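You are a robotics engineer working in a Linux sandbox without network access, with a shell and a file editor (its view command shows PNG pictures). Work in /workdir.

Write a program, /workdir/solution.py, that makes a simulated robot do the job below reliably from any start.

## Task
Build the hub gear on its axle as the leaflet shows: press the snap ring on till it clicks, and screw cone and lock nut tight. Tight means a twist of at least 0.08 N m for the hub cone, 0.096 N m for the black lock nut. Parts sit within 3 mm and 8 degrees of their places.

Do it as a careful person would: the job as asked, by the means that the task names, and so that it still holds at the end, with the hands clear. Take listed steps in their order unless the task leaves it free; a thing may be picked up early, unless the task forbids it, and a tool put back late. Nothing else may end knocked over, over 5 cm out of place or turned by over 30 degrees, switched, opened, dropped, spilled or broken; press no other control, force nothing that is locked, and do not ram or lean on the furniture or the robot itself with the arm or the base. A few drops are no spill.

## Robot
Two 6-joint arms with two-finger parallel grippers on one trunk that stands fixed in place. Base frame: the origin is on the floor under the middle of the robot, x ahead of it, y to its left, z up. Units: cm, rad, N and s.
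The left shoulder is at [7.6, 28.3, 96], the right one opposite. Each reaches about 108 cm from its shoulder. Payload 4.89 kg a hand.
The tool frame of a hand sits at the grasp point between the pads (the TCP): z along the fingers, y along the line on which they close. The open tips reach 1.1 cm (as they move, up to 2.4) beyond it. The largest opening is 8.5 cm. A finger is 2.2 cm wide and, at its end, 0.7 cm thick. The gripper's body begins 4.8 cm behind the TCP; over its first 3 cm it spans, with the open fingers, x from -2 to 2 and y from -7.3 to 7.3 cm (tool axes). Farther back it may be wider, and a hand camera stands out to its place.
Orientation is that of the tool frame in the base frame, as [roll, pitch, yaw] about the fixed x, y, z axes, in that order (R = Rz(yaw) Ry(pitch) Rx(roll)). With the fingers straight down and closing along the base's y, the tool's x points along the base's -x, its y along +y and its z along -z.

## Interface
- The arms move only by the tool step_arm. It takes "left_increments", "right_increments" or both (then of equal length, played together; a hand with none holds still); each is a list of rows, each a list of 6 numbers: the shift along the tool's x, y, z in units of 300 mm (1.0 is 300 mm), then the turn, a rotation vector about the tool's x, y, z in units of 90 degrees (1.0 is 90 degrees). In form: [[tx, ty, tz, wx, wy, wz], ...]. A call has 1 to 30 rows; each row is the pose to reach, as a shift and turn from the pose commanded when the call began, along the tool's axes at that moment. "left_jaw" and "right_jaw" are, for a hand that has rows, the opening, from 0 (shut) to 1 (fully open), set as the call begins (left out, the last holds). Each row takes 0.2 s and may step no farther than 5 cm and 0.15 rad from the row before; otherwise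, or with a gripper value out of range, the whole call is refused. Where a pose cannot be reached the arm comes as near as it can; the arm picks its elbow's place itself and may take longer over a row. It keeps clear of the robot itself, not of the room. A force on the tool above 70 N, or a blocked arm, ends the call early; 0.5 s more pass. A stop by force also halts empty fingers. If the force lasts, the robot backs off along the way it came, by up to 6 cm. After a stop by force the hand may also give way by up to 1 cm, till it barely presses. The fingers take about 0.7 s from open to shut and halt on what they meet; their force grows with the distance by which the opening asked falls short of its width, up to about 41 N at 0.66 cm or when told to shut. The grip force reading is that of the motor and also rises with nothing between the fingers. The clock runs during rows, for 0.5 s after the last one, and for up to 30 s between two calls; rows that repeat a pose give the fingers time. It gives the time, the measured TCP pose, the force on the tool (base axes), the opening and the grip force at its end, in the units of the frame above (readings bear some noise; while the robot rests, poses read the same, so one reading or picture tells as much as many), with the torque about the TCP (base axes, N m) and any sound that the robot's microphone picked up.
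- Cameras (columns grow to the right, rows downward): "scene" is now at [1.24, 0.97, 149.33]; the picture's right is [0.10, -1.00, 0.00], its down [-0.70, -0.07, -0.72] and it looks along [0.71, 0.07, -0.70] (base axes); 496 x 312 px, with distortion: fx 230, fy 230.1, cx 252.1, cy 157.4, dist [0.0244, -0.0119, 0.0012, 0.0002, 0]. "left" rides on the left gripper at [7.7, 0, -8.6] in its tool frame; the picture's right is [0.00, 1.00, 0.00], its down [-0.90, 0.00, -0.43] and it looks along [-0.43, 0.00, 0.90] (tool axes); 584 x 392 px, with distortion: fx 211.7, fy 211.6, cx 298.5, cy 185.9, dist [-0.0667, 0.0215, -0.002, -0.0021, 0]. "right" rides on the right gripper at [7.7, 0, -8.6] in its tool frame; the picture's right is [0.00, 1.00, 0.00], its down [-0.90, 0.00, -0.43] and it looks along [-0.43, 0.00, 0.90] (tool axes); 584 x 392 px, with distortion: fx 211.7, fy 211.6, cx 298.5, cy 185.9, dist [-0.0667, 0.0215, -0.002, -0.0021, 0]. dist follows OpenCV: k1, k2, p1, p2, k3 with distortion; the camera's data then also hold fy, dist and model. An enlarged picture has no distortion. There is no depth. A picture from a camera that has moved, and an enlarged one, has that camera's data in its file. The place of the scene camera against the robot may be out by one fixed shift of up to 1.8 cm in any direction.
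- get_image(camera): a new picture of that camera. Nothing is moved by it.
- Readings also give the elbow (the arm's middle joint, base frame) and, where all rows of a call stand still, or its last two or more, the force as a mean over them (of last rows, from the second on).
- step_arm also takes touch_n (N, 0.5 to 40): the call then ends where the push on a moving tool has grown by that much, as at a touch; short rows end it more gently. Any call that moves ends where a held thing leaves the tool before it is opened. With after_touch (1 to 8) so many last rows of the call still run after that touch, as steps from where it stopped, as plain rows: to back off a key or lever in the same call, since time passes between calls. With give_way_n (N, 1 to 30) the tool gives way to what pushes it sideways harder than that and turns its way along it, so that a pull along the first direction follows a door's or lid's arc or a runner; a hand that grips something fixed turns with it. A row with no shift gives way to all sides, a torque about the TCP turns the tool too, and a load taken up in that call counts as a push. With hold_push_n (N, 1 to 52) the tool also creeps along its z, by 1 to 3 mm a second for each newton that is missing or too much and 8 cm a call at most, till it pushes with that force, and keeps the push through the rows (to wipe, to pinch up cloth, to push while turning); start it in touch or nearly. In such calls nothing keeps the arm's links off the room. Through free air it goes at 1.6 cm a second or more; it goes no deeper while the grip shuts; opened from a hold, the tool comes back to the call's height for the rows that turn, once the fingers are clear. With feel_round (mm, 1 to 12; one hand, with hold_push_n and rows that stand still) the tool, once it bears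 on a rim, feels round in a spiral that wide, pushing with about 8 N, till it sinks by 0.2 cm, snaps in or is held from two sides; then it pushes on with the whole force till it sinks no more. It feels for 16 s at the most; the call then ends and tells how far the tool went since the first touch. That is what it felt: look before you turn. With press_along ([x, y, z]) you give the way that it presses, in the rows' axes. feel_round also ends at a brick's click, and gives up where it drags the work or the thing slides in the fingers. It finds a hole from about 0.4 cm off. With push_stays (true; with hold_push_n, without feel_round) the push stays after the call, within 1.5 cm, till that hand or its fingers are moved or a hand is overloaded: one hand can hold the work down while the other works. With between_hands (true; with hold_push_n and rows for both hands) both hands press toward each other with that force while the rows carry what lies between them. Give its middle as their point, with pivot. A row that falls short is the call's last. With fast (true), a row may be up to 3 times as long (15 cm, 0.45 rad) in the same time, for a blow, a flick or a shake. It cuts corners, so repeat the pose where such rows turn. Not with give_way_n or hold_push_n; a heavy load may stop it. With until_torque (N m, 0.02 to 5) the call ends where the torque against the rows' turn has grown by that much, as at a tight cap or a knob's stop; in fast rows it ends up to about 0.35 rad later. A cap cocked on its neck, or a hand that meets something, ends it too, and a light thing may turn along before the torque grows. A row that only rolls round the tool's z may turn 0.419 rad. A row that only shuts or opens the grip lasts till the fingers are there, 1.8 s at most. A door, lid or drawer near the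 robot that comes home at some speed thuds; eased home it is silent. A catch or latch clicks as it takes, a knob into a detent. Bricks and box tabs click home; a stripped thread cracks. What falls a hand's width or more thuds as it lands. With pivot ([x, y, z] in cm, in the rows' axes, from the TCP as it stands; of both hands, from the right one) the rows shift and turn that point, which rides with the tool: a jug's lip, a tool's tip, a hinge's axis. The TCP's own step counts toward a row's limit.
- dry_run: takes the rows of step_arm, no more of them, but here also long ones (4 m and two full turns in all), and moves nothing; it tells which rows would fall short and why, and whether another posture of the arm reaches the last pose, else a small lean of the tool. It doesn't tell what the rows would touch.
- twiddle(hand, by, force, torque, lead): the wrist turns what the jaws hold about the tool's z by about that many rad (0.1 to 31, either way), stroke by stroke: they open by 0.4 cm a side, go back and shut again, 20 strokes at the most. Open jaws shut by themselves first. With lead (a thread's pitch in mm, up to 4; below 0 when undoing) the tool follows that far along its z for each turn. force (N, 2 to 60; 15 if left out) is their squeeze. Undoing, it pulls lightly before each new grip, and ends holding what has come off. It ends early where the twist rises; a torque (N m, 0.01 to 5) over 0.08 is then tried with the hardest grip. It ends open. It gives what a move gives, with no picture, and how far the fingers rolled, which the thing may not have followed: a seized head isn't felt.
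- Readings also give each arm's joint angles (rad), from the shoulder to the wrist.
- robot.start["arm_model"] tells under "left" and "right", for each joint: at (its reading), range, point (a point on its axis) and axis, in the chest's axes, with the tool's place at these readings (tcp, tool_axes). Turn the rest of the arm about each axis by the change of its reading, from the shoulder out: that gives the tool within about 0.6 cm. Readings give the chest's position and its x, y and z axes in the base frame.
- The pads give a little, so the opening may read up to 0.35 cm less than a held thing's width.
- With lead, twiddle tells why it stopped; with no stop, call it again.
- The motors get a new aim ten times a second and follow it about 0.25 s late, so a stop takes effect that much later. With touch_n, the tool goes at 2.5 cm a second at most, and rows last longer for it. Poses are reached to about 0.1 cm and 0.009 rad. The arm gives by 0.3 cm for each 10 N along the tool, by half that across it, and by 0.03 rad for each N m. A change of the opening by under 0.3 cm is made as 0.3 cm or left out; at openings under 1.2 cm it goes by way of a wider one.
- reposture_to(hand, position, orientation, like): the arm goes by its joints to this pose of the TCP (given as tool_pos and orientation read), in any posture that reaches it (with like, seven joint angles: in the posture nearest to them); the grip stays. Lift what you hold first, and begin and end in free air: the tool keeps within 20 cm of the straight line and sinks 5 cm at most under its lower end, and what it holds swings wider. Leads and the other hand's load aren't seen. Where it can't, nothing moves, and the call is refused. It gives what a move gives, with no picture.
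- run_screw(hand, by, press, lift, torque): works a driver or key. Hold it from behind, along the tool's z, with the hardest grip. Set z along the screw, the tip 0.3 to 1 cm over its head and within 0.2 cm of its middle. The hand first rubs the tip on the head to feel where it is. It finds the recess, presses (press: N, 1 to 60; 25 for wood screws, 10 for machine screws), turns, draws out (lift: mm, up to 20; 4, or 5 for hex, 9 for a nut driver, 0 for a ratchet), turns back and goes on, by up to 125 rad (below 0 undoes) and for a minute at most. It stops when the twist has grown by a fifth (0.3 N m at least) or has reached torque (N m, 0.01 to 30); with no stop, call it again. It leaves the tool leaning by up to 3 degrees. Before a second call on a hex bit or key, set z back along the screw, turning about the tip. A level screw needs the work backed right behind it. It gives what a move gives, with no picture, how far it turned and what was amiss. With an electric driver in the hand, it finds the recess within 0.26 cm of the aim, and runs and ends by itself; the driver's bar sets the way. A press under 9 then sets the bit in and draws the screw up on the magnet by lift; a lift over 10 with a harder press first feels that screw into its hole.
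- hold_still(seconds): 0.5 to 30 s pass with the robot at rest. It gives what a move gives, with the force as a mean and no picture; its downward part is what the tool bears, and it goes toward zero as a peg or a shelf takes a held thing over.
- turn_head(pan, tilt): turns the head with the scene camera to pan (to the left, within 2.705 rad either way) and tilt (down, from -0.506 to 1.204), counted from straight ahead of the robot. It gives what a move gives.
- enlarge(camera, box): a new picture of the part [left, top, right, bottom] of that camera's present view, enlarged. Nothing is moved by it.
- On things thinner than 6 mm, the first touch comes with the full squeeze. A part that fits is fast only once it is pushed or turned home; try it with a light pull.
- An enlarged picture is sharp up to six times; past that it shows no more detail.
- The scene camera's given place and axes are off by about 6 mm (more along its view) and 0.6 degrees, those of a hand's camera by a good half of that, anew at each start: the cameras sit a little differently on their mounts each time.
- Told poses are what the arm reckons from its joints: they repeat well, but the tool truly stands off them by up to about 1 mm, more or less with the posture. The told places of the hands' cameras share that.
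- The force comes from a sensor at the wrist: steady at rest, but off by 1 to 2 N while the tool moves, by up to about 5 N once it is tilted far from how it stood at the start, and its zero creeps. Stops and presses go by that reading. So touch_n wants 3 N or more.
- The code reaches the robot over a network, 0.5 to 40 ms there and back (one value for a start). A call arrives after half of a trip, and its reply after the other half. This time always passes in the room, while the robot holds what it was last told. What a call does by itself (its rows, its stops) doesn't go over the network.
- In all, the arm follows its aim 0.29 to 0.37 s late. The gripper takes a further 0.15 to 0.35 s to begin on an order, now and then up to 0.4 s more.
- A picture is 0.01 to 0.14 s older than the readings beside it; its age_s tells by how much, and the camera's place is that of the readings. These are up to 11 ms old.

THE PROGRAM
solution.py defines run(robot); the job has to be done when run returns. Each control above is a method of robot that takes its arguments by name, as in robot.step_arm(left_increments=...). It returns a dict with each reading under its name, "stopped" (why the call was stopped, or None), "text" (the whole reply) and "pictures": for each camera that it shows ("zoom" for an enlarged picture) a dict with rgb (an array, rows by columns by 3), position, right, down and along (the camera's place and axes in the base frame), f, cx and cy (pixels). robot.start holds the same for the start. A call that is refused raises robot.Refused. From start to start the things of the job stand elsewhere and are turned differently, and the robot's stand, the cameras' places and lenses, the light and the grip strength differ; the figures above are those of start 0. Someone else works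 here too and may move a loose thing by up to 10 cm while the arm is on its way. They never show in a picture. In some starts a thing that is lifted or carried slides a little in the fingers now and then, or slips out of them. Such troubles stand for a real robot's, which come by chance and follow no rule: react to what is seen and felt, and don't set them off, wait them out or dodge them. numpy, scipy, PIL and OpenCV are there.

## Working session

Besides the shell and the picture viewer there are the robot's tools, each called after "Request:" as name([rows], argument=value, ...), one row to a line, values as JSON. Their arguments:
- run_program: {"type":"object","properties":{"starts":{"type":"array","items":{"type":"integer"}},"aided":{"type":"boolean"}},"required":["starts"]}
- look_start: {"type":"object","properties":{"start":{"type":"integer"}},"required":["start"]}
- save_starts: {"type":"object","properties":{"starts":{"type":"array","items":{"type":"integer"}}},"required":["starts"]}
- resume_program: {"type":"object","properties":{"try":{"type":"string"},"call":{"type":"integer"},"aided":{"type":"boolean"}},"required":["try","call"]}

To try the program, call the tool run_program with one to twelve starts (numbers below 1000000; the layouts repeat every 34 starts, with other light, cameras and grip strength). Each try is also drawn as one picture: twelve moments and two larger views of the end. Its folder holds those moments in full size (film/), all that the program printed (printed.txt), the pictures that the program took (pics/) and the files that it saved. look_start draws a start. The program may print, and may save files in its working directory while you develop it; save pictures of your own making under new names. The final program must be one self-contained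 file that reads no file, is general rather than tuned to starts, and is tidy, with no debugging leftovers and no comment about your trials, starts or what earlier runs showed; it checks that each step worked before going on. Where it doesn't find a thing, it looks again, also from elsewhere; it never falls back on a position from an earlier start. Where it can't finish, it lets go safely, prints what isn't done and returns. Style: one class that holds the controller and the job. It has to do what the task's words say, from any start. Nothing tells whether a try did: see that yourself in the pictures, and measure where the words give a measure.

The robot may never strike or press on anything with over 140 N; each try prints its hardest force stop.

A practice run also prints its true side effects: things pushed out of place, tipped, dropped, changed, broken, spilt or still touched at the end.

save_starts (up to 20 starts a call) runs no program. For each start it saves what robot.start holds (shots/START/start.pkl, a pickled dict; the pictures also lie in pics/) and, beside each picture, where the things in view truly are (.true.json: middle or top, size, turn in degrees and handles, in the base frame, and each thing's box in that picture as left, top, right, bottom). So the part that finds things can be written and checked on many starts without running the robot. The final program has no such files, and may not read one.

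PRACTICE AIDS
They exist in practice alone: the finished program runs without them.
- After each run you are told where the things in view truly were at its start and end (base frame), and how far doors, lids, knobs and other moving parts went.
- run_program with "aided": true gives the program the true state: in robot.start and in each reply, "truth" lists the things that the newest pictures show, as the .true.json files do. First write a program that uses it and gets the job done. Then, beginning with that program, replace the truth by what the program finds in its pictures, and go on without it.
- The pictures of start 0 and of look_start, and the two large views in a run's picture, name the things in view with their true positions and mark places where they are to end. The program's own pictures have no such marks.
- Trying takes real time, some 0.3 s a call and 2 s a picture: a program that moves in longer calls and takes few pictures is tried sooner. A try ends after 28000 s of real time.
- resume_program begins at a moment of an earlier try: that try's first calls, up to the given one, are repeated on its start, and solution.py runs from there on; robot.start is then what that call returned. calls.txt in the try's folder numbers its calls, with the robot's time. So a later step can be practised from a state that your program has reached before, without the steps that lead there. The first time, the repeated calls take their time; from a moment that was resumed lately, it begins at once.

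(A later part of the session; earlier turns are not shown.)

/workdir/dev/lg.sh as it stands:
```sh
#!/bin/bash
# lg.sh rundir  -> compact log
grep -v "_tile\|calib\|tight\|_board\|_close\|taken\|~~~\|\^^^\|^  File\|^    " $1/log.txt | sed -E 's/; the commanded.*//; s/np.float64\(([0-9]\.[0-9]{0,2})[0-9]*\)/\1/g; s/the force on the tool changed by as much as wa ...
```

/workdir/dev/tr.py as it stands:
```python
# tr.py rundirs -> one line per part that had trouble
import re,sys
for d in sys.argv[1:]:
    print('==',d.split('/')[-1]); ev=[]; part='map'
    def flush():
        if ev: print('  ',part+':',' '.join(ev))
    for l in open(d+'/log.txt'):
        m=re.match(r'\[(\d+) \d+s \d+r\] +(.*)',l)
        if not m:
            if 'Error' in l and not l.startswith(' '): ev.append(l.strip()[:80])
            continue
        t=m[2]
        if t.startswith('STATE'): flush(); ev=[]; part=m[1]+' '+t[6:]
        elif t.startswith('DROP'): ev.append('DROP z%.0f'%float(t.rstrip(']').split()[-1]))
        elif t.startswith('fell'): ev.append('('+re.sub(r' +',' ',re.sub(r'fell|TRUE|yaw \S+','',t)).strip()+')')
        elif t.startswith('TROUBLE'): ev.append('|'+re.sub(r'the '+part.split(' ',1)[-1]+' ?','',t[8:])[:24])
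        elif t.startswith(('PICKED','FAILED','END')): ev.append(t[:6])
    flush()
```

Request:
run_program(starts=[1,3,4,5,6,7,9,11,13,14,15,17], aided=true)

```text
start 1: the program ran to its end; ended at 1809 s after 779 calls; force stops 0; side effects: none; picture: runs/024_start1/film.png
truly, at the start (base frame, cm): planet carrier middle [89.3, 3.6, 76.6], turned -100.0 degrees; sun gear middle [91.1, 9.7, 76.1], turned -100.0 degrees; planet gear middle [75.3, 3.3, 76.1], turned -100.0 degrees; planet gear middle [76.2, 8.2, 76.1], turned -100.0 degrees; planet gear middle [77.1, 13.1, 76.1], turned -100.0 degrees; planet gear middle [77.9, 18.0, 76.1], turned -100.0 degrees; carrier plate middle [82.0, 4.1, 76.4], turned -100.0 degrees; gear ring middle [97.8, 18.7, 75.9], turned -162.0 degrees; clutch middle [83.8, 11.2, 76.2], turned -100.0 degrees; clutch spring middle [76.4, -3.2, 75.9], turned -100.0 degrees; spring collar middle [81.5, 22.8, 76.2], turned -100.0 degrees; ball ring middle [85.4, -17.3, 75.9], turned -100.0 degrees; ball cage middle [84.2, -26.0, 76.3], turned -100.0 degrees; driver middle [87.6, -37.4, 75.9], turned -73.0 degrees; hub sprocket middle [75.1, -16.7, 76.1], turned -100.0 degrees; lock washer middle [68.9, -27.1, 76.2], turned -100.0 degrees
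truly, at the end (base frame, cm): planet carrier middle [84.2, -6.4, 80.8], turned -102.0 degrees; sun gear middle [84.2, -6.4, 81.0], turned -132.0 degrees; planet gear middle [85.5, -5.6, 81.0], turned -102.0 degrees; planet gear middle [83.3, -5.1, 81.0], turned -170.0 degrees; planet gear middle [82.9, -7.3, 81.0], turned -79.0 degrees; planet gear middle [85.0, -7.7, 81.0], turned 168.0 degrees; carrier plate middle [84.2, -6.4, 81.9], turned 168.0 degrees; gear ring middle [84.1, -6.5, 81.6], turned 137.0 degrees; clutch middle [84.1, -6.5, 82.8], turned -102.0 degrees; clutch spring middle [84.1, -6.5, 84.0], turned -96.0 degrees; spring collar middle [84.1, -6.4, 84.9], turned -115.0 degrees; ball ring middle [84.2, -6.5, 83.0], turned -85.0 degrees; ball cage middle [84.2, -6.4, 83.5], turned -78.0 degrees; driver middle [84.2, -6.4, 84.4], turned 69.0 degrees; hub sprocket middle [84.2, -6.4, 84.5], turned -77.0 degrees; lock washer middle [84.2, -6.5, 86.6], turned -88.0 degrees
The hub is built.

start 3: the program ran to its end; ended at 1711 s after 694 calls; force stops 0; side effects: none; picture: runs/024_start3/film.png
truly, at the start (base frame, cm): planet carrier middle [96.1, 36.2, 75.4], turned 172.0 degrees; sun gear middle [89.4, 26.6, 76.1], turned -85.0 degrees; planet gear middle [75.9, 16.4, 76.1], turned -85.0 degrees; planet gear middle [75.4, 21.4, 76.1], turned -85.0 degrees; planet gear middle [75.0, 26.4, 76.1], turned -85.0 degrees; planet gear middle [74.5, 31.3, 76.1], turned -85.0 degrees; carrier plate middle [82.1, 18.9, 76.4], turned -85.0 degrees; gear ring middle [83.8, 40.1, 76.3], turned -21.0 degrees; clutch middle [82.0, 26.3, 76.2], turned -85.0 degrees; clutch spring middle [75.1, 11.1, 75.9], turned -52.0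 degrees; spring collar middle [76.8, 36.8, 76.2], turned -85.0 degrees; ball ring middle [90.8, -0.9, 75.9], turned -85.0 degrees; ball cage middle [91.9, -9.6, 76.3], turned -85.0 degrees; driver middle [100.9, -20.8, 75.2], turned -25.0 degrees; hub sprocket middle [80.8, -3.0, 76.1], turned -85.0 degrees; lock washer middle [77.4, -14.6, 76.2], turned -85.0 degrees
truly, at the end (base frame, cm): planet carrier middle [86.8, 9.2, 80.8], turned -85.0 degrees; sun gear middle [86.8, 9.2, 81.0], turned -108.0 degrees; planet gear middle [85.8, 8.0, 81.0], turned -40.0 degrees; planet gear middle [88.0, 8.2, 81.0], turned -107.0 degrees; planet gear middle [87.8, 10.4, 81.0], turned 162.0 degrees; planet gear middle [85.6, 10.2, 81.0], turned -130.0 degrees; carrier plate middle [86.8, 9.2, 81.9], turned -85.0 degrees; gear ring middle [86.8, 9.2, 81.6], turned -21.0 degrees; clutch middle [86.8, 9.2, 82.8], turned -85.0 degrees; clutch spring middle [86.8, 9.2, 84.0], turned -55.0 degrees; spring collar middle [86.8, 9.2, 84.9], turned -70.0 degrees; ball ring middle [86.8, 9.2, 83.0], turned -70.0 degrees; ball cage middle [86.8, 9.2, 83.5], turned -127.0 degrees; driver middle [86.8, 9.2, 84.4], turned 80.0 degrees; hub sprocket middle [86.9, 9.2, 84.5], turned -63.0 degrees; lock washer middle [86.7, 9.2, 86.6], turned 62.0 degrees
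The hub is built.

start 4: the program ran to its end; ended at 1634 s after 687 calls; force stops 0; side effects: none; picture: runs/024_start4/film.png
truly, at the start (base frame, cm): planet carrier middle [79.9, 50.1, 75.4], turned 77.0 degrees; sun gear middle [75.3, 39.9, 76.1], turned -79.0 degrees; planet gear middle [62.8, 28.4, 76.1], turned -79.0 degrees; planet gear middle [61.9, 33.3, 76.1], turned -79.0 degrees; planet gear middle [60.9, 38.2, 76.1], turned -79.0 degrees; planet gear middle [60.0, 43.1, 76.1], turned -79.0 degrees; carrier plate middle [68.7, 31.5, 76.4], turned -79.0 degrees; gear ring middle [67.8, 53.7, 76.2], turned -70.0 degrees; clutch middle [68.0, 38.8, 76.2], turned -79.0 degrees; clutch spring middle [56.6, 45.7, 75.9], turned 52.0 degrees; spring collar middle [61.7, 48.8, 76.2], turned -79.0 degrees; ball ring middle [75.8, 32.9, 75.9], turned 177.0 degrees; ball cage middle [81.3, 4.1, 76.3], turned -79.0 degrees; driver middle [86.2, -2.6, 76.3], turned -18.0 degrees; hub sprocket middle [69.6, 9.6, 76.1], turned -79.0 degrees; lock washer middle [67.3, -2.3, 76.2], turned -79.0 degrees
truly, at the end (base frame, cm): planet carrier middle [74.3, 22.3, 80.8], turned 100.0 degrees; sun gear middle [74.3, 22.3, 81.0], turned -103.0 degrees; planet gear middle [73.0, 23.2, 81.0], turned -125.0 degrees; planet gear middle [73.4, 21.0, 81.0], turned -35.0 degrees; planet gear middle [75.6, 21.4, 81.0], turned -125.0 degrees; planet gear middle [75.2, 23.6, 81.0], turned 145.0 degrees; carrier plate middle [74.3, 22.3, 81.9], turned -80.0 degrees; gear ring middle [74.3, 22.3, 81.6], turned -116.0 degrees; clutch middle [74.3, 22.3, 82.8], turned -80.0 degrees; clutch spring middle [74.3, 22.3, 84.0], turned 24.0 degrees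; spring collar middle [74.3, 22.3, 84.9], turned -94.0 degrees; ball ring middle [74.3, 22.4, 83.0], turned 163.0 degrees; ball cage middle [74.4, 22.4, 83.5], turned -57.0 degrees; driver middle [74.4, 22.3, 84.4], turned -4.0 degrees; hub sprocket middle [74.4, 22.3, 84.5], turned -57.0 degrees; lock washer middle [74.2, 22.3, 86.6], turned 139.0 degrees
The hub is built.

start 5: the program ran to its end; ended at 1704 s after 736 calls; force stops 0; side effects: none; picture: runs/024_start5/film.png
truly, at the start (base frame, cm): planet carrier middle [82.3, 28.9, 76.6], turned -84.0 degrees; sun gear middle [82.3, 35.2, 76.1], turned -84.0 degrees; planet gear middle [69.0, 24.7, 76.1], turned -84.0 degrees; planet gear middle [68.4, 29.7, 76.1], turned -84.0 degrees; planet gear middle [67.9, 34.7, 76.1], turned -84.0 degrees; planet gear middle [67.4, 39.6, 76.1], turned -84.0 degrees; carrier plate middle [75.1, 27.4, 76.4], turned -84.0 degrees; gear ring middle [87.1, 44.8, 75.8], turned -68.0 degrees; clutch middle [74.9, 34.7, 76.2], turned -84.0 degrees; clutch spring middle [76.1, 46.8, 75.9], turned 111.0 degrees; spring collar middle [69.5, 45.2, 76.2], turned -84.0 degrees; ball ring middle [66.7, 18.0, 75.9], turned 24.0 degrees; ball cage middle [85.5, -1.0, 76.3], turned -84.0 degrees; driver middle [86.1, -9.3, 76.3], turned -84.0 degrees; hub sprocket middle [74.3, 5.5, 76.1], turned -84.0 degrees; lock washer middle [71.1, -6.2, 76.2], turned -84.0 degrees
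truly, at the end (base frame, cm): planet carrier middle [80.0, 17.7, 80.8], turned -85.0 degrees; sun gear middle [80.0, 17.7, 81.0], turned -107.0 degrees; planet gear middle [81.0, 18.9, 81.0], turned -40.0 degrees; planet gear middle [78.8, 18.7, 81.0], turned -106.0 degrees; planet gear middle [79.0, 16.5, 81.0], turned -40.0 degrees; planet gear middle [81.2, 16.7, 81.0], turned -130.0 degrees; carrier plate middle [80.0, 17.7, 81.9], turned -84.0 degrees; gear ring middle [80.0, 17.7, 81.6], turned -40.0 degrees; clutch middle [80.0, 17.8, 82.8], turned -84.0 degrees; clutch spring middle [80.0, 17.8, 84.0], turned 86.0 degrees; spring collar middle [80.0, 17.8, 84.9], turned -100.0 degrees; ball ring middle [80.0, 17.7, 83.0], turned 24.0 degrees; ball cage middle [80.0, 17.7, 83.5], turned -63.0 degrees; driver middle [80.0, 17.7, 84.4], turned -69.0 degrees; hub sprocket middle [80.0, 17.7, 84.5], turned -61.0 degrees; lock washer middle [80.0, 17.8, 86.6], turned 134.0 degrees
The hub is built.

start 6: the program ran to its end; ended at 1632 s after 654 calls; force stops 0; side effects: none; picture: runs/024_start6/film.png
truly, at the start (base frame, cm): planet carrier middle [93.1, 27.2, 76.6], turned -85.0 degrees; sun gear middle [93.2, 33.5, 76.1], turned -85.0 degrees; planet gear middle [79.7, 23.3, 76.1], turned -85.0 degrees; planet gear middle [79.2, 28.2, 76.1], turned -85.0 degrees; planet gear middle [78.8, 33.2, 76.1], turned -85.0 degrees; planet gear middle [78.3, 38.2, 76.1], turned -85.0 degrees; carrier plate middle [85.9, 25.8, 76.4], turned -85.0 degrees; gear ring middle [91.0, 42.4, 76.3], turned -85.0 degrees; clutch middle [85.8, 33.2, 76.2], turned -85.0 degrees; clutch spring middle [96.6, 43.6, 74.7], turned 95.0 degrees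; spring collar middle [80.5, 43.7, 76.2], turned -85.0 degrees; ball ring middle [94.7, 6.1, 75.9], turned -85.0 degrees; ball cage middle [95.8, -2.7, 76.3], turned -85.0 degrees; driver middle [100.2, -12.7, 76.3], turned -135.0 degrees; hub sprocket middle [84.7, 3.9, 76.1], turned -85.0 degrees; lock washer middle [81.3, -7.7, 76.2], turned -85.0 degrees
truly, at the end (base frame, cm): planet carrier middle [90.6, 16.2, 80.8], turned -87.0 degrees; sun gear middle [90.5, 16.1, 81.0], turned -131.0 degrees; planet gear middle [91.6, 17.3, 81.0], turned -42.0 degrees; planet gear middle [89.4, 17.2, 81.0], turned -111.0 degrees; planet gear middle [89.5, 15.0, 81.0], turned -19.0 degrees; planet gear middle [91.7, 15.1, 81.0], turned -133.0 degrees; carrier plate middle [90.6, 16.1, 81.9], turned -87.0 degrees; gear ring middle [90.6, 16.1, 81.6], turned -100.0 degrees; clutch middle [90.6, 16.1, 82.8], turned -86.0 degrees; clutch spring middle [90.6, 16.1, 84.0], turned -160.0 degrees; spring collar middle [90.6, 16.1, 84.9], turned -93.0 degrees; ball ring middle [90.6, 16.1, 83.0], turned -85.0 degrees; ball cage middle [90.7, 16.2, 83.5], turned -125.0 degrees; driver middle [90.7, 16.2, 84.4], turned -151.0 degrees; hub sprocket middle [90.8, 16.2, 84.5], turned -63.0 degrees; lock washer middle [90.6, 16.1, 86.6], turned 134.0 degrees
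The hub is built.

start 7: the program ran to its end; ended at 1578 s after 648 calls; force stops 0; side effects: none; picture: runs/024_start7/film.png
truly, at the start (base frame, cm): planet carrier middle [101.7, 2.5, 75.4], turned -170.0 degrees; sun gear middle [92.5, -5.6, 76.1], turned -103.0 degrees; planet gear middle [76.4, -11.0, 76.1], turned -103.0 degrees; planet gear middle [77.5, -6.1, 76.1], turned -103.0 degrees; planet gear middle [78.7, -1.2, 76.1], turned -103.0 degrees; planet gear middle [79.9, 3.6, 76.1], turned -103.0 degrees; carrier plate middle [83.1, -10.5, 76.4], turned -103.0 degrees; gear ring middle [89.8, 7.6, 76.3], turned 29.0 degrees; clutch middle [85.3, -3.5, 76.2], turned -103.0 degrees; clutch spring middle [74.5, 0.1, 74.7], turned -171.0 degrees; spring collar middle [83.7, 8.2, 76.2], turned -103.0 degrees; ball ring middle [85.1, -32.1, 75.9], turned -103.0 degrees; ball cage middle [83.3, -40.7, 76.3], turned -103.0 degrees; driver middle [81.1, -48.8, 76.3], turned -103.0 degrees; hub sprocket middle [74.9, -30.9, 76.1], turned -103.0 degrees; lock washer middle [68.0, -40.8, 76.2], turned -103.0 degrees
truly, at the end (base frame, cm): planet carrier middle [84.4, -21.2, 80.8], turned 166.0 degrees; sun gear middle [84.4, -21.2, 81.0], turned -104.0 degrees; planet gear middle [83.1, -22.1, 81.0], turned -82.0 degrees; planet gear middle [85.2, -22.6, 81.0], turned -14.0 degrees; gear ring middle [84.5, -21.2, 81.6], turned 179.0 degrees; clutch middle [84.4, -21.2, 82.8], turned -105.0 degrees; clutch spring middle [84.4, -21.2, 84.0], turned -157.0 degrees; spring collar middle [84.4, -21.2, 84.9], turned -117.0 degrees; ball ring middle [84.5, -21.2, 83.0], turned -104.0 degrees; ball cage middle [84.5, -21.2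, 83.5], turned -83.0 degrees; driver middle [84.5, -21.2, 84.4], turned -89.0 degrees; hub sprocket middle [84.5, -21.2, 84.5], turned -81.0 degrees; lock washer middle [84.4, -21.2, 86.6], turned 73.0 degrees; snap ring middle [84.5, -21.2, 85.2], turned -103.0 degrees; hub cone middle [84.4, -21.2, 85.9], turned 146.0 degrees; black lock nut middle [84.4, -21.2, 87.1], turned -92.0 degrees
The hub is built.

start 9: the program ran to its end; ended at 1693 s after 673 calls; force stops 0; side effects: none; picture: runs/024_start9/film.png
truly, at the start (base frame, cm): planet carrier middle [91.7, 23.5, 76.6], turned -87.0 degrees; sun gear middle [92.1, 29.8, 76.1], turned -87.0 degrees; planet gear middle [78.2, 20.1, 76.1], turned -87.0 degrees; planet gear middle [77.9, 25.1, 76.1], turned -87.0 degrees; planet gear middle [77.7, 30.1, 76.1], turned -87.0 degrees; planet gear middle [77.4, 35.1, 76.1], turned -87.0 degrees; carrier plate middle [84.5, 22.4, 76.4], turned -87.0 degrees; gear ring middle [96.5, 39.1, 75.9], turned 112.0 degrees; clutch middle [84.7, 29.7, 76.2], turned -87.0 degrees; clutch spring middle [81.8, 44.7, 74.7], turned -86.0 degrees; spring collar middle [79.8, 40.5, 76.2], turned -87.0 degrees; ball ring middle [77.7, 10.3, 75.9], turned 11.0 degrees; ball cage middle [93.2, -6.5, 76.3], turned -87.0 degrees; driver middle [100.6, -16.7, 75.2], turned -100.0 degrees; hub sprocket middle [82.4, 0.6, 76.1], turned -87.0 degrees; lock washer middle [78.5, -10.9, 76.2], turned -87.0 degrees
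truly, at the end (base frame, cm): planet carrier middle [88.8, 12.5, 80.8], turned -88.0 degrees; sun gear middle [88.8, 12.5, 81.0], turned -110.0 degrees; planet gear middle [89.9, 13.7, 81.0], turned -44.0 degrees; planet gear middle [87.6, 13.6, 81.0], turned -111.0 degrees; planet gear middle [87.7, 11.4, 81.0], turned -21.0 degrees; planet gear middle [89.9, 11.4, 81.0], turned -133.0 degrees; gear ring middle [88.7, 12.5, 81.6], turned 24.0 degrees; clutch middle [88.8, 12.5, 82.8], turned -89.0 degrees; clutch spring middle [88.8, 12.5, 84.0], turned 164.0 degrees; spring collar middle [88.8, 12.5, 84.9], turned -69.0 degrees; ball ring middle [88.7, 12.6, 83.0], turned 11.0 degrees; ball cage middle [88.8, 12.6, 83.5], turned -48.0 degrees; driver middle [88.8, 12.6, 84.4], turned -25.0 degrees; hub sprocket middle [88.8, 12.6, 84.5], turned -65.0 degrees; lock washer middle [88.8, 12.5, 86.6], turned 131.0 degrees; snap ring middle [88.8, 12.6, 85.2], turned -87.0 degrees
The hub is built.

start 11: the program ran to its end; ended at 1786 s after 754 calls; force stops 0; side effects: none; picture: runs/024_start11/film.png
truly, at the start (base frame, cm): planet carrier middle [81.1, 3.1, 76.6], turned -95.0 degrees; sun gear middle [82.3, 9.3, 76.1], turned -95.0 degrees; planet gear middle [67.2, 1.6, 76.1], turned -95.0 degrees; planet gear middle [67.6, 6.6, 76.1], turned -95.0 degrees; planet gear middle [68.1, 11.6, 76.1], turned -95.0 degrees; planet gear middle [68.5, 16.6, 76.1], turned -95.0 degrees; carrier plate middle [73.7, 3.0, 76.4], turned -95.0 degrees; gear ring middle [81.8, 18.4, 76.3], turned -95.0 degrees; clutch middle [75.0, 10.2, 76.2], turned -95.0 degrees; clutch spring middle [74.9, 25.4, 74.7], turned 24.0 degrees; spring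 collar middle [71.7, 21.6, 76.2], turned -95.0 degrees; ball ring middle [66.4, -10.0, 75.9], turned 171.0 degrees; ball cage middle [78.4, -26.8, 76.3], turned -95.0 degrees; driver middle [80.4, -37.5, 76.3], turned -83.0 degrees; hub sprocket middle [68.6, -18.3, 76.1], turned -95.0 degrees; lock washer middle [63.2, -29.2, 76.2], turned -95.0 degrees
truly, at the end (base frame, cm): planet carrier middle [76.6, -7.4, 80.8], turned -99.0 degrees; sun gear middle [76.6, -7.3, 81.0], turned -129.0 degrees; planet gear middle [77.9, -6.4, 81.0], turned -54.0 degrees; planet gear middle [75.7, -6.1, 81.0], turned -121.0 degrees; planet gear middle [75.4, -8.3, 81.0], turned -35.0 degrees; planet gear middle [77.6, -8.6, 81.0], turned -144.0 degrees; carrier plate middle [76.6, -7.4, 81.9], turned -99.0 degrees; gear ring middle [76.6, -7.4, 81.6], turned -110.0 degrees; clutch middle [76.6, -7.4, 82.8], turned -99.0 degrees; clutch spring middle [76.7, -7.3, 84.0], turned 162.0 degrees; spring collar middle [76.7, -7.3, 84.9], turned -114.0 degrees; ball ring middle [76.7, -7.4, 83.0], turned 171.0 degrees; ball cage middle [76.7, -7.3, 83.5], turned -78.0 degrees; driver middle [76.7, -7.2, 84.4], turned -68.0 degrees; hub sprocket middle [76.8, -7.2, 84.5], turned -72.0 degrees; lock washer middle [76.6, -7.4, 86.6], turned -99.0 degrees
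The hub is built.

start 13: the program ran to its end; ended at 1742 s after 718 calls; force stops 0; side effects: none; picture: runs/024_start13/film.png
truly, at the start (base frame, cm): planet carrier middle [72.1, 16.0, 76.6], turned 72.0 degrees; sun gear middle [84.4, 35.3, 76.1], turned -84.0 degrees; planet gear middle [71.0, 24.8, 76.1], turned -84.0 degrees; planet gear middle [70.5, 29.8, 76.1], turned -84.0 degrees; planet gear middle [69.9, 34.8, 76.1], turned -84.0 degrees; planet gear middle [69.4, 39.7, 76.1], turned -84.0 degrees; carrier plate middle [77.1, 27.5, 76.4], turned -84.0 degrees; gear ring middle [89.5, 48.7, 75.1], turned -126.0 degrees; clutch middle [77.0, 34.8, 76.2], turned -84.0 degrees; clutch spring middle [73.0, 32.6, 75.9], turned -82.0 degrees; spring collar middle [71.6, 45.3, 76.2], turned -84.0 degrees; ball ring middle [86.2, 7.8, 75.9], turned -84.0 degrees; ball cage middle [87.4, -0.9, 76.3], turned -84.0 degrees; driver middle [85.0, -11.1, 76.3], turned 84.0 degrees; hub sprocket middle [76.2, 5.6, 76.1], turned -84.0 degrees; lock washer middle [73.0, -6.1, 76.2], turned -84.0 degrees
truly, at the end (base frame, cm): planet carrier middle [82.0, 17.8, 80.8], turned 97.0 degrees; sun gear middle [82.0, 17.8, 81.0], turned -106.0 degrees; planet gear middle [80.8, 18.8, 81.0], turned -128.0 degrees; planet gear middle [81.0, 16.6, 81.0], turned -15.0 degrees; planet gear middle [83.3, 16.9, 81.0], turned -106.0 degrees; planet gear middle [83.0, 19.0, 81.0], turned 142.0 degrees; carrier plate middle [82.0, 17.8, 81.9], turned -82.0 degrees; gear ring middle [82.0, 17.8, 81.6], turned -157.0 degrees; clutch middle [82.0, 17.8, 82.8], turned -83.0 degrees; clutch spring middle [82.0, 17.8, 84.0], turned -178.0 degrees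; spring collar middle [82.0, 17.8, 84.9], turned -93.0 degrees; ball ring middle [82.0, 17.8, 83.0], turned -84.0 degrees; ball cage middle [82.1, 17.9, 83.5], turned -62.0 degrees; driver middle [82.1, 17.9, 84.4], turned 98.0 degrees; hub sprocket middle [82.1, 17.9, 84.5], turned -62.0 degrees; lock washer middle [82.0, 17.9, 86.6], turned 99.0 degrees
The hub is built.

start 14: the program ran to its end; ended at 2179 s after 872 calls; force stops 1, the hardest at 70 N; side effects: none; picture: runs/024_start14/film.png
truly, at the start (base frame, cm): planet carrier middle [95.1, 24.5, 76.6], turned -84.0 degrees; sun gear middle [95.2, 30.8, 76.1], turned -84.0 degrees; planet gear middle [81.7, 20.5, 76.1], turned -84.0 degrees; planet gear middle [81.2, 25.4, 76.1], turned -84.0 degrees; planet gear middle [80.7, 30.4, 76.1], turned -84.0 degrees; planet gear middle [80.3, 35.4, 76.1], turned -84.0 degrees; carrier plate middle [87.9, 23.1, 76.4], turned -84.0 degrees; gear ring middle [100.3, 45.3, 75.1], turned 171.0 degrees; clutch middle [87.8, 30.4, 76.2], turned -84.0 degrees; clutch spring middle [78.6, 24.0, 75.9], turned 101.0 degrees; spring collar middle [82.4, 40.9, 76.2], turned -84.0 degrees; ball ring middle [81.0, 12.1, 75.9], turned 166.0 degrees; ball cage middle [98.1, -5.4, 76.3], turned -84.0 degrees; driver middle [106.5, -14.5, 75.2], turned 35.0 degrees; hub sprocket middle [86.9, 1.2, 76.1], turned -84.0 degrees; lock washer middle [83.6, -10.5, 76.2], turned -84.0 degrees
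truly, at the end (base frame, cm): planet carrier middle [92.7, 13.4, 80.8], turned -87.0 degrees; sun gear middle [92.7, 13.4, 81.0], turned -110.0 degrees; planet gear middle [93.8, 14.5, 81.0], turned 161.0 degrees; planet gear middle [91.6, 14.4, 81.0], turned -111.0 degrees; planet gear middle [91.7, 12.2, 81.0], turned -42.0 degrees; planet gear middle [93.9, 12.3, 81.0], turned 48.0 degrees; carrier plate middle [92.8, 13.4, 81.9], turned -87.0 degrees; gear ring middle [92.8, 13.4, 81.6], turned 128.0 degrees; clutch middle [92.8, 13.4, 82.8], turned 7.0 degrees; clutch spring middle [92.7, 13.4, 84.0], turned 96.0 degrees; spring collar middle [92.8, 13.4, 84.9], turned -106.0 degrees; ball ring middle [92.8, 13.4, 83.0], turned 170.0 degrees; driver middle [92.9, 13.5, 84.4], turned 38.0 degrees; hub sprocket middle [92.9, 13.5, 84.5], turned 10.0 degrees; lock washer middle [85.8, 7.8, 75.3], turned 131.0 degrees; snap ring middle [92.9, 13.5, 85.2], turned -81.0 degrees
Stopped: the lock washer could not be fitted

start 15: the program ran to its end; ended at 1824 s after 781 calls; force stops 0; side effects: none; picture: runs/024_start15/film.png
truly, at the start (base frame, cm): planet carrier middle [84.4, 18.0, 76.6], turned -91.0 degrees; sun gear middle [85.2, 24.3, 76.1], turned -91.0 degrees; planet gear middle [70.7, 15.6, 76.1], turned -91.0 degrees; planet gear middle [70.8, 20.6, 76.1], turned -91.0 degrees; planet gear middle [70.9, 25.6, 76.1], turned -91.0 degrees; planet gear middle [71.0, 30.6, 76.1], turned -91.0 degrees; carrier plate middle [77.1, 17.4, 76.4], turned -91.0 degrees; gear ring middle [84.0, 33.3, 76.3], turned -91.0 degrees; clutch middle [77.8, 24.7, 76.2], turned -91.0 degrees; clutch spring middle [90.1, 31.1,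 74.7], turned -167.0 degrees; spring collar middle [73.8, 35.8, 76.2], turned -91.0 degrees; ball ring middle [69.5, 5.2, 75.9], turned -75.0 degrees; ball cage middle [83.8, -12.0, 76.3], turned -91.0 degrees; driver middle [88.7, -20.5, 76.0], turned -109.0 degrees; hub sprocket middle [73.5, -4.2, 76.1], turned -91.0 degrees; lock washer middle [68.8, -15.4, 76.2], turned -91.0 degrees
truly, at the end (base frame, cm): planet carrier middle [80.6, 7.3, 80.8], turned -93.0 degrees; sun gear middle [80.7, 7.3, 81.0], turned -129.0 degrees; planet gear middle [81.8, 8.3, 81.0], turned -48.0 degrees; planet gear middle [79.6, 8.5, 81.0], turned -116.0 degrees; planet gear middle [79.5, 6.2, 81.0], turned -26.0 degrees; planet gear middle [81.7, 6.1, 81.0], turned -138.0 degrees; carrier plate middle [80.7, 7.3, 81.9], turned -92.0 degrees; gear ring middle [80.7, 7.3, 81.6], turned -70.0 degrees; clutch middle [80.7, 7.3, 82.8], turned -92.0 degrees; clutch spring middle [80.6, 7.3, 84.0], turned 178.0 degrees; ball ring middle [80.7, 7.3, 83.0], turned -75.0 degrees; ball cage middle [80.7, 7.3, 83.5], turned -70.0 degrees; driver middle [80.8, 7.3, 84.4], turned -32.0 degrees; hub sprocket middle [80.8, 7.3, 84.5], turned -68.0 degrees; lock washer middle [80.6, 7.3, 86.6], turned 128.0 degrees; snap ring middle [80.8, 7.3, 85.2], turned -94.0 degrees
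The hub is built.

start 17: the program ran to its end; ended at 1496 s after 602 calls; force stops 0; side effects: none; picture: runs/024_start17/film.png
truly, at the start (base frame, cm): planet carrier middle [78.0, 28.9, 76.7], turned -129.0 degrees; sun gear middle [84.6, 19.8, 76.1], turned -86.0 degrees; planet gear middle [70.8, 9.9, 76.1], turned -86.0 degrees; planet gear middle [70.5, 14.9, 76.1], turned -86.0 degrees; planet gear middle [70.2, 19.9, 76.1], turned -86.0 degrees; planet gear middle [69.8, 24.9, 76.1], turned -86.0 degrees; carrier plate middle [77.0, 12.3, 76.4], turned -86.0 degrees; gear ring middle [88.1, 30.3, 76.1], turned -155.0 degrees; clutch middle [77.2, 19.7, 76.2], turned -86.0 degrees; clutch spring middle [68.1, 29.4, 75.9], turned 156.0 degrees; spring collar middle [72.2, 30.4, 76.2], turned -86.0 degrees; ball ring middle [95.2, -24.9, 74.7], turned -155.0 degrees; ball cage middle [86.1, -16.5, 76.3], turned -86.0 degrees; driver middle [82.1, -27.0, 76.3], turned 78.0 degrees; hub sprocket middle [75.2, -9.5, 76.1], turned -86.0 degrees; lock washer middle [71.5, -21.1, 76.2], turned -86.0 degrees
truly, at the end (base frame, cm): planet carrier middle [81.5, 2.5, 80.8], turned -178.0 degrees; sun gear middle [81.4, 2.5, 81.0], turned -110.0 degrees; planet gear middle [82.5, 3.7, 81.0], turned -43.0 degrees; planet gear middle [80.3, 3.6, 81.0], turned -110.0 degrees; planet gear middle [80.4, 1.4, 81.0], turned -21.0 degrees; planet gear middle [82.6, 1.4, 81.0], turned -132.0 degrees; carrier plate middle [81.5, 2.5, 81.9], turned -87.0 degrees; gear ring middle [81.5, 2.5, 81.6], turned -156.0 degrees; clutch middle [81.4, 2.5, 82.8], turned -86.0 degrees; clutch spring middle [81.4, 2.5, 84.0], turned 138.0 degrees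; spring collar middle [81.4, 2.5, 84.9], turned -101.0 degrees; ball ring middle [81.5, 2.6, 83.0], turned -170.0 degrees; ball cage middle [81.5, 2.6, 83.5], turned -65.0 degrees; driver middle [81.4, 2.5, 84.4], turned 95.0 degrees; hub sprocket middle [81.5, 2.5, 84.5], turned -63.0 degrees; lock washer middle [81.5, 2.5, 86.6], turned -72.0 degrees
The hub is built.
```

```bash
cd /workdir; cat /tmp/s1.txt /tmp/s2.txt | grep -c . ; cat /tmp/s1.txt /tmp/s2.txt | grep DIFF; python3 dev/tr.py runs/024_* | cut -c1-250 | grep -v "lock nut: END 19$"; for d in runs/024_*; do echo -n "${d#runs/024_start}: "; dev/lg.sh $d | grep -E "after_snap" | tail -1 | sed -E 's/.*TRUE//' | tr '\n' ' '; dev/lg.sh $d | grep -E " press " | tail -1 | awk '{printf "%s %s | nut ", $3, $NF}'; dev/lg.sh $d | grep after_lock_nut | tail -1 | sed -E 's/.*TRUE//'; done
```

```text
19
023_start36 plan 0.68 gear 0.77 DIFF ball 0.64 driv 0.74 hub 0.87 clut 0.77
== 024_start1
   191 carrier plate: |does not go on  |does not go on 
== 024_start11
   509 lock washer: |slipped out of the finge |is not gripped as meant  |something is in the way  |something is in the way  |is not gripped as meant 
== 024_start13
   236 clutch: |could not be taken to th
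== 024_start14
   236 clutch: |does not sit right  |something is in the way  |something is in the way  |something is in the way 
   592 lock washer: |is not gripped as meant  |something is in the way  |is not gripped as meant  |is not gripped as meant  |is not gripped as meant  |something is in the way  |is not gripped as meant  |could not be taken to th |could not be taken to
== 024_start15
   211 gear ring: |could not be taken to th |could not be taken to th |could not be taken to th
== 024_start17
== 024_start3
   537 lock washer: |slipped out of the finge
== 024_start4
   235 clutch: |could not be taken to th
== 024_start5
   208 gear ring: |could not be taken to th
== 024_start6
   253 clutch spring: |could not be taken to th
== 024_start7
== 024_start9
   327 ball cage: |slipped out of the finge
1: 563 159_after_snap_ring 0.91 [0.01 0.02 0.12] [0. 0. -0.32]  36 snap | nut 762 193_after_lock_nut 0.8 [0.00 0.00 0.00] [-0.62 -0.55 19.53] 
11: 416 115_after_snap_ring 0.86 [-0.05 0.15 0.01] [0. 0. 1.23]  36 snap | nut 743 179_after_lock_nut 0.63 [0.03 -0.00 -0.05] [0.29 0.30 16.65] 
13: 488 134_after_snap_ring 0.89 [0.18 0.08 0.06] [0. 0. -0.73]  36 snap | nut 707 170_after_lock_nut 0.73 [-0.06 -0.05 0.02] [1.01 0.54 20.39] 
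14: 506 144_after_snap_ring 0.85 [-0.03 0.16 0.05] [0. 0. -0.49]  36 snap | nut 15: 556 149_after_snap_ring 0.91 [0.02 0.04 0.11 ] [0. 0. -2.62]  36 snap | nut 768 185_after_lock_nut 0.71 [0.04 0.00 -0.01] [-2.17 0.09 19.29] 
17: 416 115_after_snap_ring 0.94 [-0.05 -0.00 0.12] [0. 0. 0.73]  36 snap | nut 591 146_after_lock_nut 0.75 [-0.01 -0.00 0.02] [0.97 0.60 14.91] 
3: 433 119_after_snap_ring 0.92 [0.02 0.05 0.08] [0. 0. 0.15]  36 snap | nut 679 159_after_lock_nut 0.66 [0.01 0.02 -0.00] [-1.66 -0.58 17.40] 
4: 473 135_after_snap_ring 0.90 [0.00 -0.02 0.06] [0. 0. 0.68]  36 snap | nut 670 165_after_lock_nut 0.73 [-0.00 0.00 -0.04 ] [-0.52 -1.11 18.77] 
5: 511 143_after_snap_ring 0.91 [0.01 -0.03 0.05] [0. 0. 0.00]  36 snap | nut 714 173_after_lock_nut 0.71 [0.04 -0.01 -0.07] [-1.28 -1.04 23.87 ] 
6: 444 120_after_snap_ring 0.90 [0.02 0.07 0.07] [0. 0. -2.81]  36 snap | nut 643 150_after_lock_nut 0.75 [-0.00 0.03 0.06] [-0.14 -0.11 20.37] 
7: 437 119_after_snap_ring 0.9 [0.02 -0.02 0.05] [0. 0. 0.14]  36 snap | nut 637 149_after_lock_nut 0.81 [0.00 0.01 -0.03] [0.03 0.27 21.67] 
9: 467 126_after_snap_ring 0.92 [-0.01 -0.00 0.10] [0. 0. -0.22]  36 snap | nut 662 156_after_lock_nut 0.69 [-0.01 0.02 -0.01] [-1.58 -0.14 17.71] 
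```

```bash
cd /workdir; grep -h "TURN" runs/024_*/log.txt | cut -c1-100 | sed -E 's/^\[[^]]*\] //' | tr '\n' ';'; echo; dev/lg.sh runs/024_start1 | sed -n '/STATE planet gear 4/,/STATE gear ring/p' | uniq -f2 | grep -v ">> step_arm" | cut -c1-150
```

```text
TURN 0 ;TURN 0 ;TURN 0 ;TURN 0 TRUE [-3.13 17.36] z [0.6 1.5] yaw 0 tilt 0;TURN 1 TRUE [-11.19 -19.2 ] z [0.  0.9] yaw -180 tilt 180;TURN 0 ;TURN 0 TRUE [ 2.93 25.95] z [0.  2.2] yaw -0 tilt 0;TURN 1 TRUE [-9.39  4.03] z [0.  2.2] yaw -162 tilt 180;TURN 0 ;TURN 0 ;TURN 0 ;TURN 0 ;TURN 0 TRUE [-3.1 17.4] z [0.6 1.5] yaw 0 tilt 0;TURN 1 TRUE [-11.1  -17.21] z [0.  0.9] yaw -180 tilt 180;TURN 0 ;TURN 0 TRUE [17.03 28.24] z [-1.2  1. ] yaw 12 tilt 0;TURN 1 TRUE [17.03 28.24] z [-1.2  1. ] yaw 12 tilt 0;TURN 2 TRUE [-10.37  -4.97] z [0.  2.2] yaw 167 tilt 180;TURN 0 ;TURN 0 ;TURN 0 ;
172 STATE planet gear 4
172 PLAN planet gear 4 right lean 5 cost 1.3 gap 0.41 drop 0.2 spare 4.2
174 036_pre_planet_gear_4 0.88 [0.04 0.02 0. ]
176 down [-0.05 -0.00 0.04] [-0.1 0.6 0.2]
178 grip 1.48 48.7 [0.2 0.8 0.4]
180 037_held_planet_gear_4 0.85 [-0.00 -0.03 0.01] [0.41 -0.49 0.11] TRUE [-10.21 23.02] z [3.9 4.9] yaw -0 tilt 0
182 038_held_planet_gear_4 0.84 [0.00 0.00 0.00] [0.13 0.30 0.30] TRUE [1.07 -1.11] z [14.4 15.4] yaw -92 tilt 1
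183 039_guide_planet_carrier 0.54 [-0.03 0.02 0.01] 0.76
185 sunk 0.19 0.24 [1.68] [0.05 -0.00] [-0.1 0.1 0.8] TRUE [1.07 -1.11] z [5.4 6.4] yaw -92 tilt 1
191 040_after_planet_gear_4 0.51 [0.01 -0.01 0.02] [0. 0. -0.99] TRUE [1.07 -1.11] z [5.3 6.3] yaw -92 tilt 0
191 STATE carrier plate
191 PLAN carrier plate right lean 0 cost 0.0 gap 0.60 drop 0.0 spare 4.4
193 042_pre_carrier_plate 0.58 [0.05 0.04 0. ]
195 down [-0.03 0.02 0.03] [-0.1 0.3 0.6]
197 grip 4.4 46.9 [-0.2 0. 0.9]
199 043_held_carrier_plate 0.63 [-0.07 0.01 0.02 ] [-0.02 -0.16 -0.42] TRUE [-3.82 10.12] z [4.3 5.2] yaw -0 tilt 0
201 044_held_carrier_plate 0.66 [0.00 0.02 -0.00] [-0.00 -0.12 0.19] TRUE [1.18 1.14] z [14.5 15.4] yaw -1 tilt 0
202 045_guide_planet_carrier 0.48 [0.00 -0.00 0.00] -0.08
204 sunk 0.34 0.04 [6.62, 0.67] [0.00 -0.00] [-0.4 0.2 1.2] TRUE [-0.04 0.02] z [6.6 7.5] yaw -1 tilt 1
205 pushed 0.32 [0.00 -0.00] [-1.8 -0.3 6. ] TRUE [-0.04 0.02] z [6.6 7.5] yaw -1 tilt 1
206 046_stuck 0
208 sunk 0.35 0.04 [6.62, 0.67] [0.00 0.01] [-0.4 0.2 1.4] TRUE [-0.04 0.02] z [6.6 7.5] yaw -1 tilt 1
209 pushed 0.33 [-0.00 0.01] [-1.7 -0.3 5.8] TRUE [-0.04 0.02] z [6.6 7.5] yaw -1 tilt 1
210 047_stuck 0
213 048_held_carrier_plate 0.66 [-0.01 -0.01 0.03] [-0.04 0.73 0.11] TRUE [1.2 1.04] z [14.4 15.5] yaw -1 tilt 1
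214 049_guide_planet_carrier 0.47 [0.02 -0.00 0.01 ] -0.08
216 sunk 6.50 0.14 [6.62, 0.67] [0.03 0.04] [0. 0.3 0.2] TRUE [0.04 0.13] z [12.6 13.8] yaw -1 tilt 3
217 pushed 0.35 [-0.02 -0.00] [-0.8 -0.1 4. ] TRUE [-0.04 0.02] z [6.5 7.6] yaw -1 tilt 3
218 pushed 0.34 [-0.02 -0.00] [-2.5 -0.2 7.9] TRUE [-0.04 0.02] z [6.5 7.6] yaw -2 tilt 2
219 050_stuck 0
221 sunk 0.54 0.14 [6.62, 0.67] [-0.14 -0.01] [-4.7 -0.8 0.2] TRUE [-0.04 0.02] z [6.7 7.8] yaw -2 tilt 3
222 pushed 0.37 [-0.13 -0.01] [-8.8 -1.3 4.5] TRUE [0.04 0.13] z [6.5 7.6] yaw -2 tilt 2
223 051_stuck 0
225 sunk 0.36 0.14 [6.62, 0.67] [0.13 0.00] [0. 0.1 1. ] TRUE [0.04 0.13] z [6.6 7.6] yaw -1 tilt 1
226 pushed 0.36 [0.13 0.01] [-0.8 -0.2 4.3] TRUE [0.04 0.13] z [6.6 7.6] yaw -1 tilt 1
227 052_stuck 0
230 053_held_carrier_plate 0.63 [0.00 0.01 0.05 ] [0.10 1.18 -0.09] TRUE [1.1 1.03] z [14.3 15.3] yaw -2 tilt 2
231 054_guide_planet_carrier 0.44 [0.04 0. 0.00] 0.04
233 sunk 0.45 0.14 [6.62, 0.67] [-0.02 0.02] [-0.4 0.6 0.9] TRUE [0.04 0.13] z [6.6 7.6] yaw -1 tilt 1
234 pushed 0.42 [-0.02 0.02] [-1.6 0.1 6. ] TRUE [0.04 0.13] z [6.6 7.5] yaw -1 tilt 1
235 055_stuck 0
237 sunk 0.62 0.14 [6.62, 0.67] [-0.02 -0.09] [-0.4 -0.2 0.1] TRUE [0.04 0.13] z [6.8 7.8] yaw -2 tilt 1
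238 pushed 0.39 [-0.02 -0.10] [-0.4 0.2 4.1] TRUE [0.04 0.13] z [6.6 7.5] yaw -2 tilt 1
239 pushed 0.39 [-0.01 -0.09] [-2.8 -2.8 9.4] TRUE [0.04 0.13] z [6.6 7.5] yaw -1 tilt 1
240 056_stuck 0
242 sunk 0.41 0.14 [6.62, 0.67] [-0.02 0.12] [-0.8 0.6 0.2] TRUE [0.06 0.03] z [6.6 7.6] yaw -1 tilt 1
243 pushed 0.40 [-0.02 0.11] [-4.5 1.5 6.1] TRUE [0.06 0.03] z [6.6 7.5] yaw -1 tilt 1
244 057_stuck 0
245 TROUBLE the carrier plate does not go on 
246 ASIDE [-3.81 10.1 0.8 ] 1.40 180.0
257 058_find_carrier_plate 0.75 [-3.77 10.12 0.83] 0.0
257 PLAN carrier plate right lean 0 cost 0.1 gap 0.63 drop 0.0 spare 4.3
259 061_pre_carrier_plate 0.68 [-0.01 0.01 0. ]
261 down [0.02 -0.06 -0.00] [-0.1 0.2 0.5]
263 grip 4.4 47.0 [0.1 0.2 0.7]
265 062_held_carrier_plate 0.68 [0.01 -0.06 -0.02] [-0.13 -0.63 0.12] TRUE [-3.82 10.12] z [4.2 5.1] yaw 149 tilt 0
267 063_held_carrier_plate 0.62 [-0.02 -0.03 0.01] [0.03 0.21 -0.37] TRUE [1.2 1.04] z [14.5 15.4] yaw 178 tilt 1
268 064_guide_planet_carrier 0.48 [0.02 -0.02 0.01 ] 0.17
270 sunk 0.28 0.04 [6.62, 0.67] [-0.02 -0.01] [-1.1 -0.2 4.1] TRUE [0.06 0.03] z [6.5 7.5] yaw 179 tilt 1
271 pushed 0.28 [-0.02 -0.01] [-0.6 -0.2 4.5] TRUE [0.06 0.03] z [6.5 7.5] yaw 179 tilt 1
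272 065_stuck 0
274 sunk 0.29 0.04 [6.62, 0.67] [-0.04 0.00] [-0.9 -0.1 0.9] TRUE [0.04 0.13] z [6.5 7.5] yaw 179 tilt 1
275 pushed 0.27 [-0.04 0.00] [-1.5 -0.3 4.4] TRUE [0.04 0.13] z [6.5 7.5] yaw 179 tilt 1
276 066_stuck 0
279 067_held_carrier_plate 0.68 [-0.07 0.02 0.02] [-0.00 0.85 0.15] TRUE [1.2 1.04] z [14.3 15.3] yaw 179 tilt 1
280 068_guide_planet_carrier 0.53 [-0.03 0.00 0.00] -0.09
282 sunk 6.51 0.04 [6.62, 0.67] [-0.00 -0.03] [-0.5 0.5 1. ] TRUE [0.06 0.03] z [12.7 13.7] yaw 179 tilt 1
283 pushed 0.32 [-0.07 -0.04] [-1. -0.3 4.2] TRUE [0.06 0.03] z [6.5 7.6] yaw 179 tilt 2
284 pushed 0.31 [-0.06 -0.00] [-6.2 -0.9 10.2] TRUE [0.04 0.13] z [6.5 7.5] yaw 179 tilt 2
285 069_stuck 0
287 sunk 0.33 0.04 [6.62, 0.67] [-0.19 -0. ] [-3.4 -0.2 1.8] TRUE [0.04 0.13] z [6.5 7.6] yaw 179 tilt 2
288 pushed 0.32 [-0.16 0.00] [-7.7 -1.3 6.9] TRUE [0.04 0.13] z [6.5 7.5] yaw 178 tilt 1
289 070_stuck 0
291 sunk 0.30 0.04 [6.62, 0.67] [0.14 -0.02] [-0.3 0.1 1.7] TRUE [0.06 0.03] z [6.6 7.5] yaw 178 tilt 0
292 pushed 0.29 [0.15 -0.02] [-1.1 -0.3 6.1] TRUE [0.06 0.03] z [6.6 7.5] yaw 178 tilt 0
293 071_stuck 0
296 072_held_carrier_plate 0.64 [0.04 -0.00 0.04] [0.08 -0.01 -0.04] TRUE [1.3 1.06] z [14.3 15.2] yaw 179 tilt 1
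297 073_guide_planet_carrier 0.45 [0.06 0.00 0.00] -0.07
299 sunk 0.36 0.04 [6.62, 0.67] [-0.05 -0.02] [-0.2 0.2 1.7] TRUE [0.06 0.03] z [6.5 7.5] yaw 179 tilt 1
300 pushed 0.35 [-0.05 -0.02] [-1. -0.2 6. ] TRUE [0.06 0.03] z [6.5 7.5] yaw 179 tilt 1
301 074_stuck 0
303 sunk 0.38 0.04 [6.62, 0.67] [-0.03 -0.12] [-0.3 0.1 0.9] TRUE [0.04 0.13] z [6.6 7.6] yaw 178 tilt 1
304 pushed 0.35 [-0.02 -0.13] [-1.8 -0.8 5.7] TRUE [0.04 0.13] z [6.5 7.5] yaw 178 tilt 1
305 075_stuck 0
307 sunk 0.35 0.04 [6.62, 0.67] [-0.03 0.08] [-0.4 0.7 1.4] TRUE [0.06 0.03] z [6.5 7.5] yaw 178 tilt 1
308 pushed 0.34 [-0.03 0.07] [-1.2 2.7 5.5] TRUE [0.06 0.03] z [6.5 7.5] yaw 178 tilt 1
309 076_stuck 0
310 TROUBLE the carrier plate does not go on 
311 ASIDE [-3.81 10.1 0.8 ] 0.32 180.0
320 077_stand 0.62 [0.10 -0.00 0. ] 0.49
326 079_find_carrier_plate 0.72 [-3.73 10.07 0.85] 0.0
326 PLAN carrier plate right lean 0 cost 0.1 gap 0.65 drop 0.0 spare 4.3
328 082_pre_carrier_plate 0.69 [-0.02 0.00 0. ]
330 down [-0.01 0.02 0.01 ] [0.2 -0.3 1. ]
332 grip 4.4 46.8 [0. 0. 1.2]
334 083_held_carrier_plate 0.67 [0.00 0. 0.02] [-0.17 -0.29 -0.02] TRUE [-3.82 10.12] z [4.3 5.2] yaw -29 tilt 0
336 084_held_carrier_plate 0.65 [-0.01 0.00 0.00] [0.00 0.18 -0. ] TRUE [1.63 0.31] z [14.5 15.4] yaw -91 tilt 0
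337 085_guide_planet_carrier 0.48 [-0.01 -0.01 0.01] 0.01
339 sunk 0.07 0.04 [6.62, 0.67] [-0.04 0.01] [-3.3 -0.1 3.6] TRUE [0.04 0.13] z [6.3 7.2] yaw -91 tilt 0
346 086_after_carrier_plate 0.61 [-0.01 0.04 0.12] [0. 0. 0.06] TRUE [0.04 0.13] z [6.3 7.2] yaw -91 tilt 0
346 STATE gear ring
```

```bash
cd /workdir; dev/lg.sh runs/024_start14 | sed -n '/STATE clutch$/,/STATE clutch spring/p' | uniq -f2 | cut -c1-150
```

```text
236 STATE clutch
236 PLAN clutch left lean 10 cost 1.0 gap 0.43 drop 0.2 spare 3.2
238 057_pre_clutch 0.75 [-0.00 0.00 0. ]
240 down [-0.06 -0.03 -0.04] [-0.3 0.1 0.4]
242 grip 2.99 43.3 [-0.5 0. 0.5]
244 058_held_clutch 0.76 [0.01 -0.06 -0.00] [-0.21 -0.41 -0.04] TRUE [-3.14 17.44] z [4.1 5. ] yaw 0 tilt 0
246 059_held_clutch 0.77 [0.05 0.02 0.00] [0.04 -0.33 0.00] TRUE [2.68 1.28] z [14.5 15.4] yaw -2 tilt 0
247 060_guide_axle 0.82 [0.01 -0.00 0.01] 0.0
249 sunk 0.07 0.04 [5.71] [0.05 0.04] [3.6 0.1 1.2] TRUE [-0.06 0.05] z [7.3 8.2] yaw -2 tilt 0
255 061_after_clutch 0.51 [0.00 0.00 0.01] [0. 0. 33.84] TRUE [0.04 0.04] z [7.2 8.1] yaw 31 tilt 0
255 TROUBLE the clutch does not sit right 
261 063_after_clutch 0.60 [0.03 -0.00 -0.05] [0. 0. 31.00] TRUE [0.04 0.04] z [7.2 8.1] yaw 31 tilt 0
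261 PLAN clutch left lean 10 cost 2.6 gap 0.02 drop 0.1 spare 3.2
263 065_pre_clutch 0.63 [-0.02 0.02 0. ]
265 down [-0.08 0.00 -0.29] [-1.4 0.8 4.4]
265 TROUBLE something is in the way of the clutch 
271 066_stand 0.64 [0.00 0.01 0. ] -0.42
275 068_after_clutch 0.61 [-0.00 -0.02 -0.04] [0. 0. 31.91] TRUE [0.04 0.04] z [7.2 8.1] yaw 31 tilt 0
275 PLAN clutch left lean 10 cost 2.9 gap -0.00 drop 0.1 spare 3.2
278 070_pre_clutch 0.61 [-0.04 -0.01 0. ]
280 down [0.06 0.03 -0.34] [-1.8 0.2 5.3]
280 TROUBLE something is in the way of the clutch 
286 071_stand 0.61 [0.01 0.01 0. ] 1.05
290 073_after_clutch 0.54 [-0.01 -0.00 0.00] [0. 0. 31.75] TRUE [0.04 0.04] z [7.2 8.1] yaw 31 tilt 0
296 075_find_ball_ring 0.64 [-11.83 -0.08 0.00] 0.0
296 PLAN clutch left lean 10 cost 2.5 gap -0.03 drop 0.2 spare 3.2
298 078_pre_clutch 0.66 [-0.00 -0. 0. ]
300 >> step_arm ["stopped in row 15 (left hand): touch
300 down [-0.07 -0.01 -0.37] [-0.2 0.3 2.3]
300 TROUBLE something is in the way of the clutch 
306 079_stand 0.60 [0.01 -0.00 0. ] 3.84
310 081_after_clutch 0.58 [-0.02 -0.01 0.00] [0. 0. 28.24] TRUE [0.04 0.04] z [7.2 8.1] yaw 31 tilt 0
316 083_find_ball_ring 0.64 [-11.82 -0.08 -0.01] 0.0
316 PLAN clutch left lean 10 cost 2.8 gap 0.00 drop 0.1 spare 3.1
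319 086_pre_clutch 0.54 [-0.00 0.00 0. ]
321 down [0.05 0.00 -0.25] [-1.3 0.7 5.1]
323 grip 2.99 43.2 [-1.5 0.3 0.7]
325 087_held_clutch 0.78 [-0.02 -0.02 -0.01] [-0.10 -0.00 0.89] TRUE [0.04 0.04] z [14.4 15.3] yaw 31 tilt 0
328 088_held_clutch 0.74 [0.02 -0.00 0.01] [0.12 -0.14 -0.05] TRUE [-1.42 -0.52] z [14.5 15.4] yaw 92 tilt 0
329 089_guide_axle 0.64 [0.00 0.02 0.00] 0.0
331 sunk 0.13 0.14 [5.71] [0.02 -0.00] [0.1 0.6 0.7] TRUE [0.04 0.04] z [7.3 8.2] yaw 92 tilt 0
337 090_after_clutch 0.56 [-0.01 -0.04 -0.02] [0. 0. 0.29] TRUE [0.04 0.04] z [7.2 8.1] yaw 92 tilt 0
337 STATE clutch spring
```

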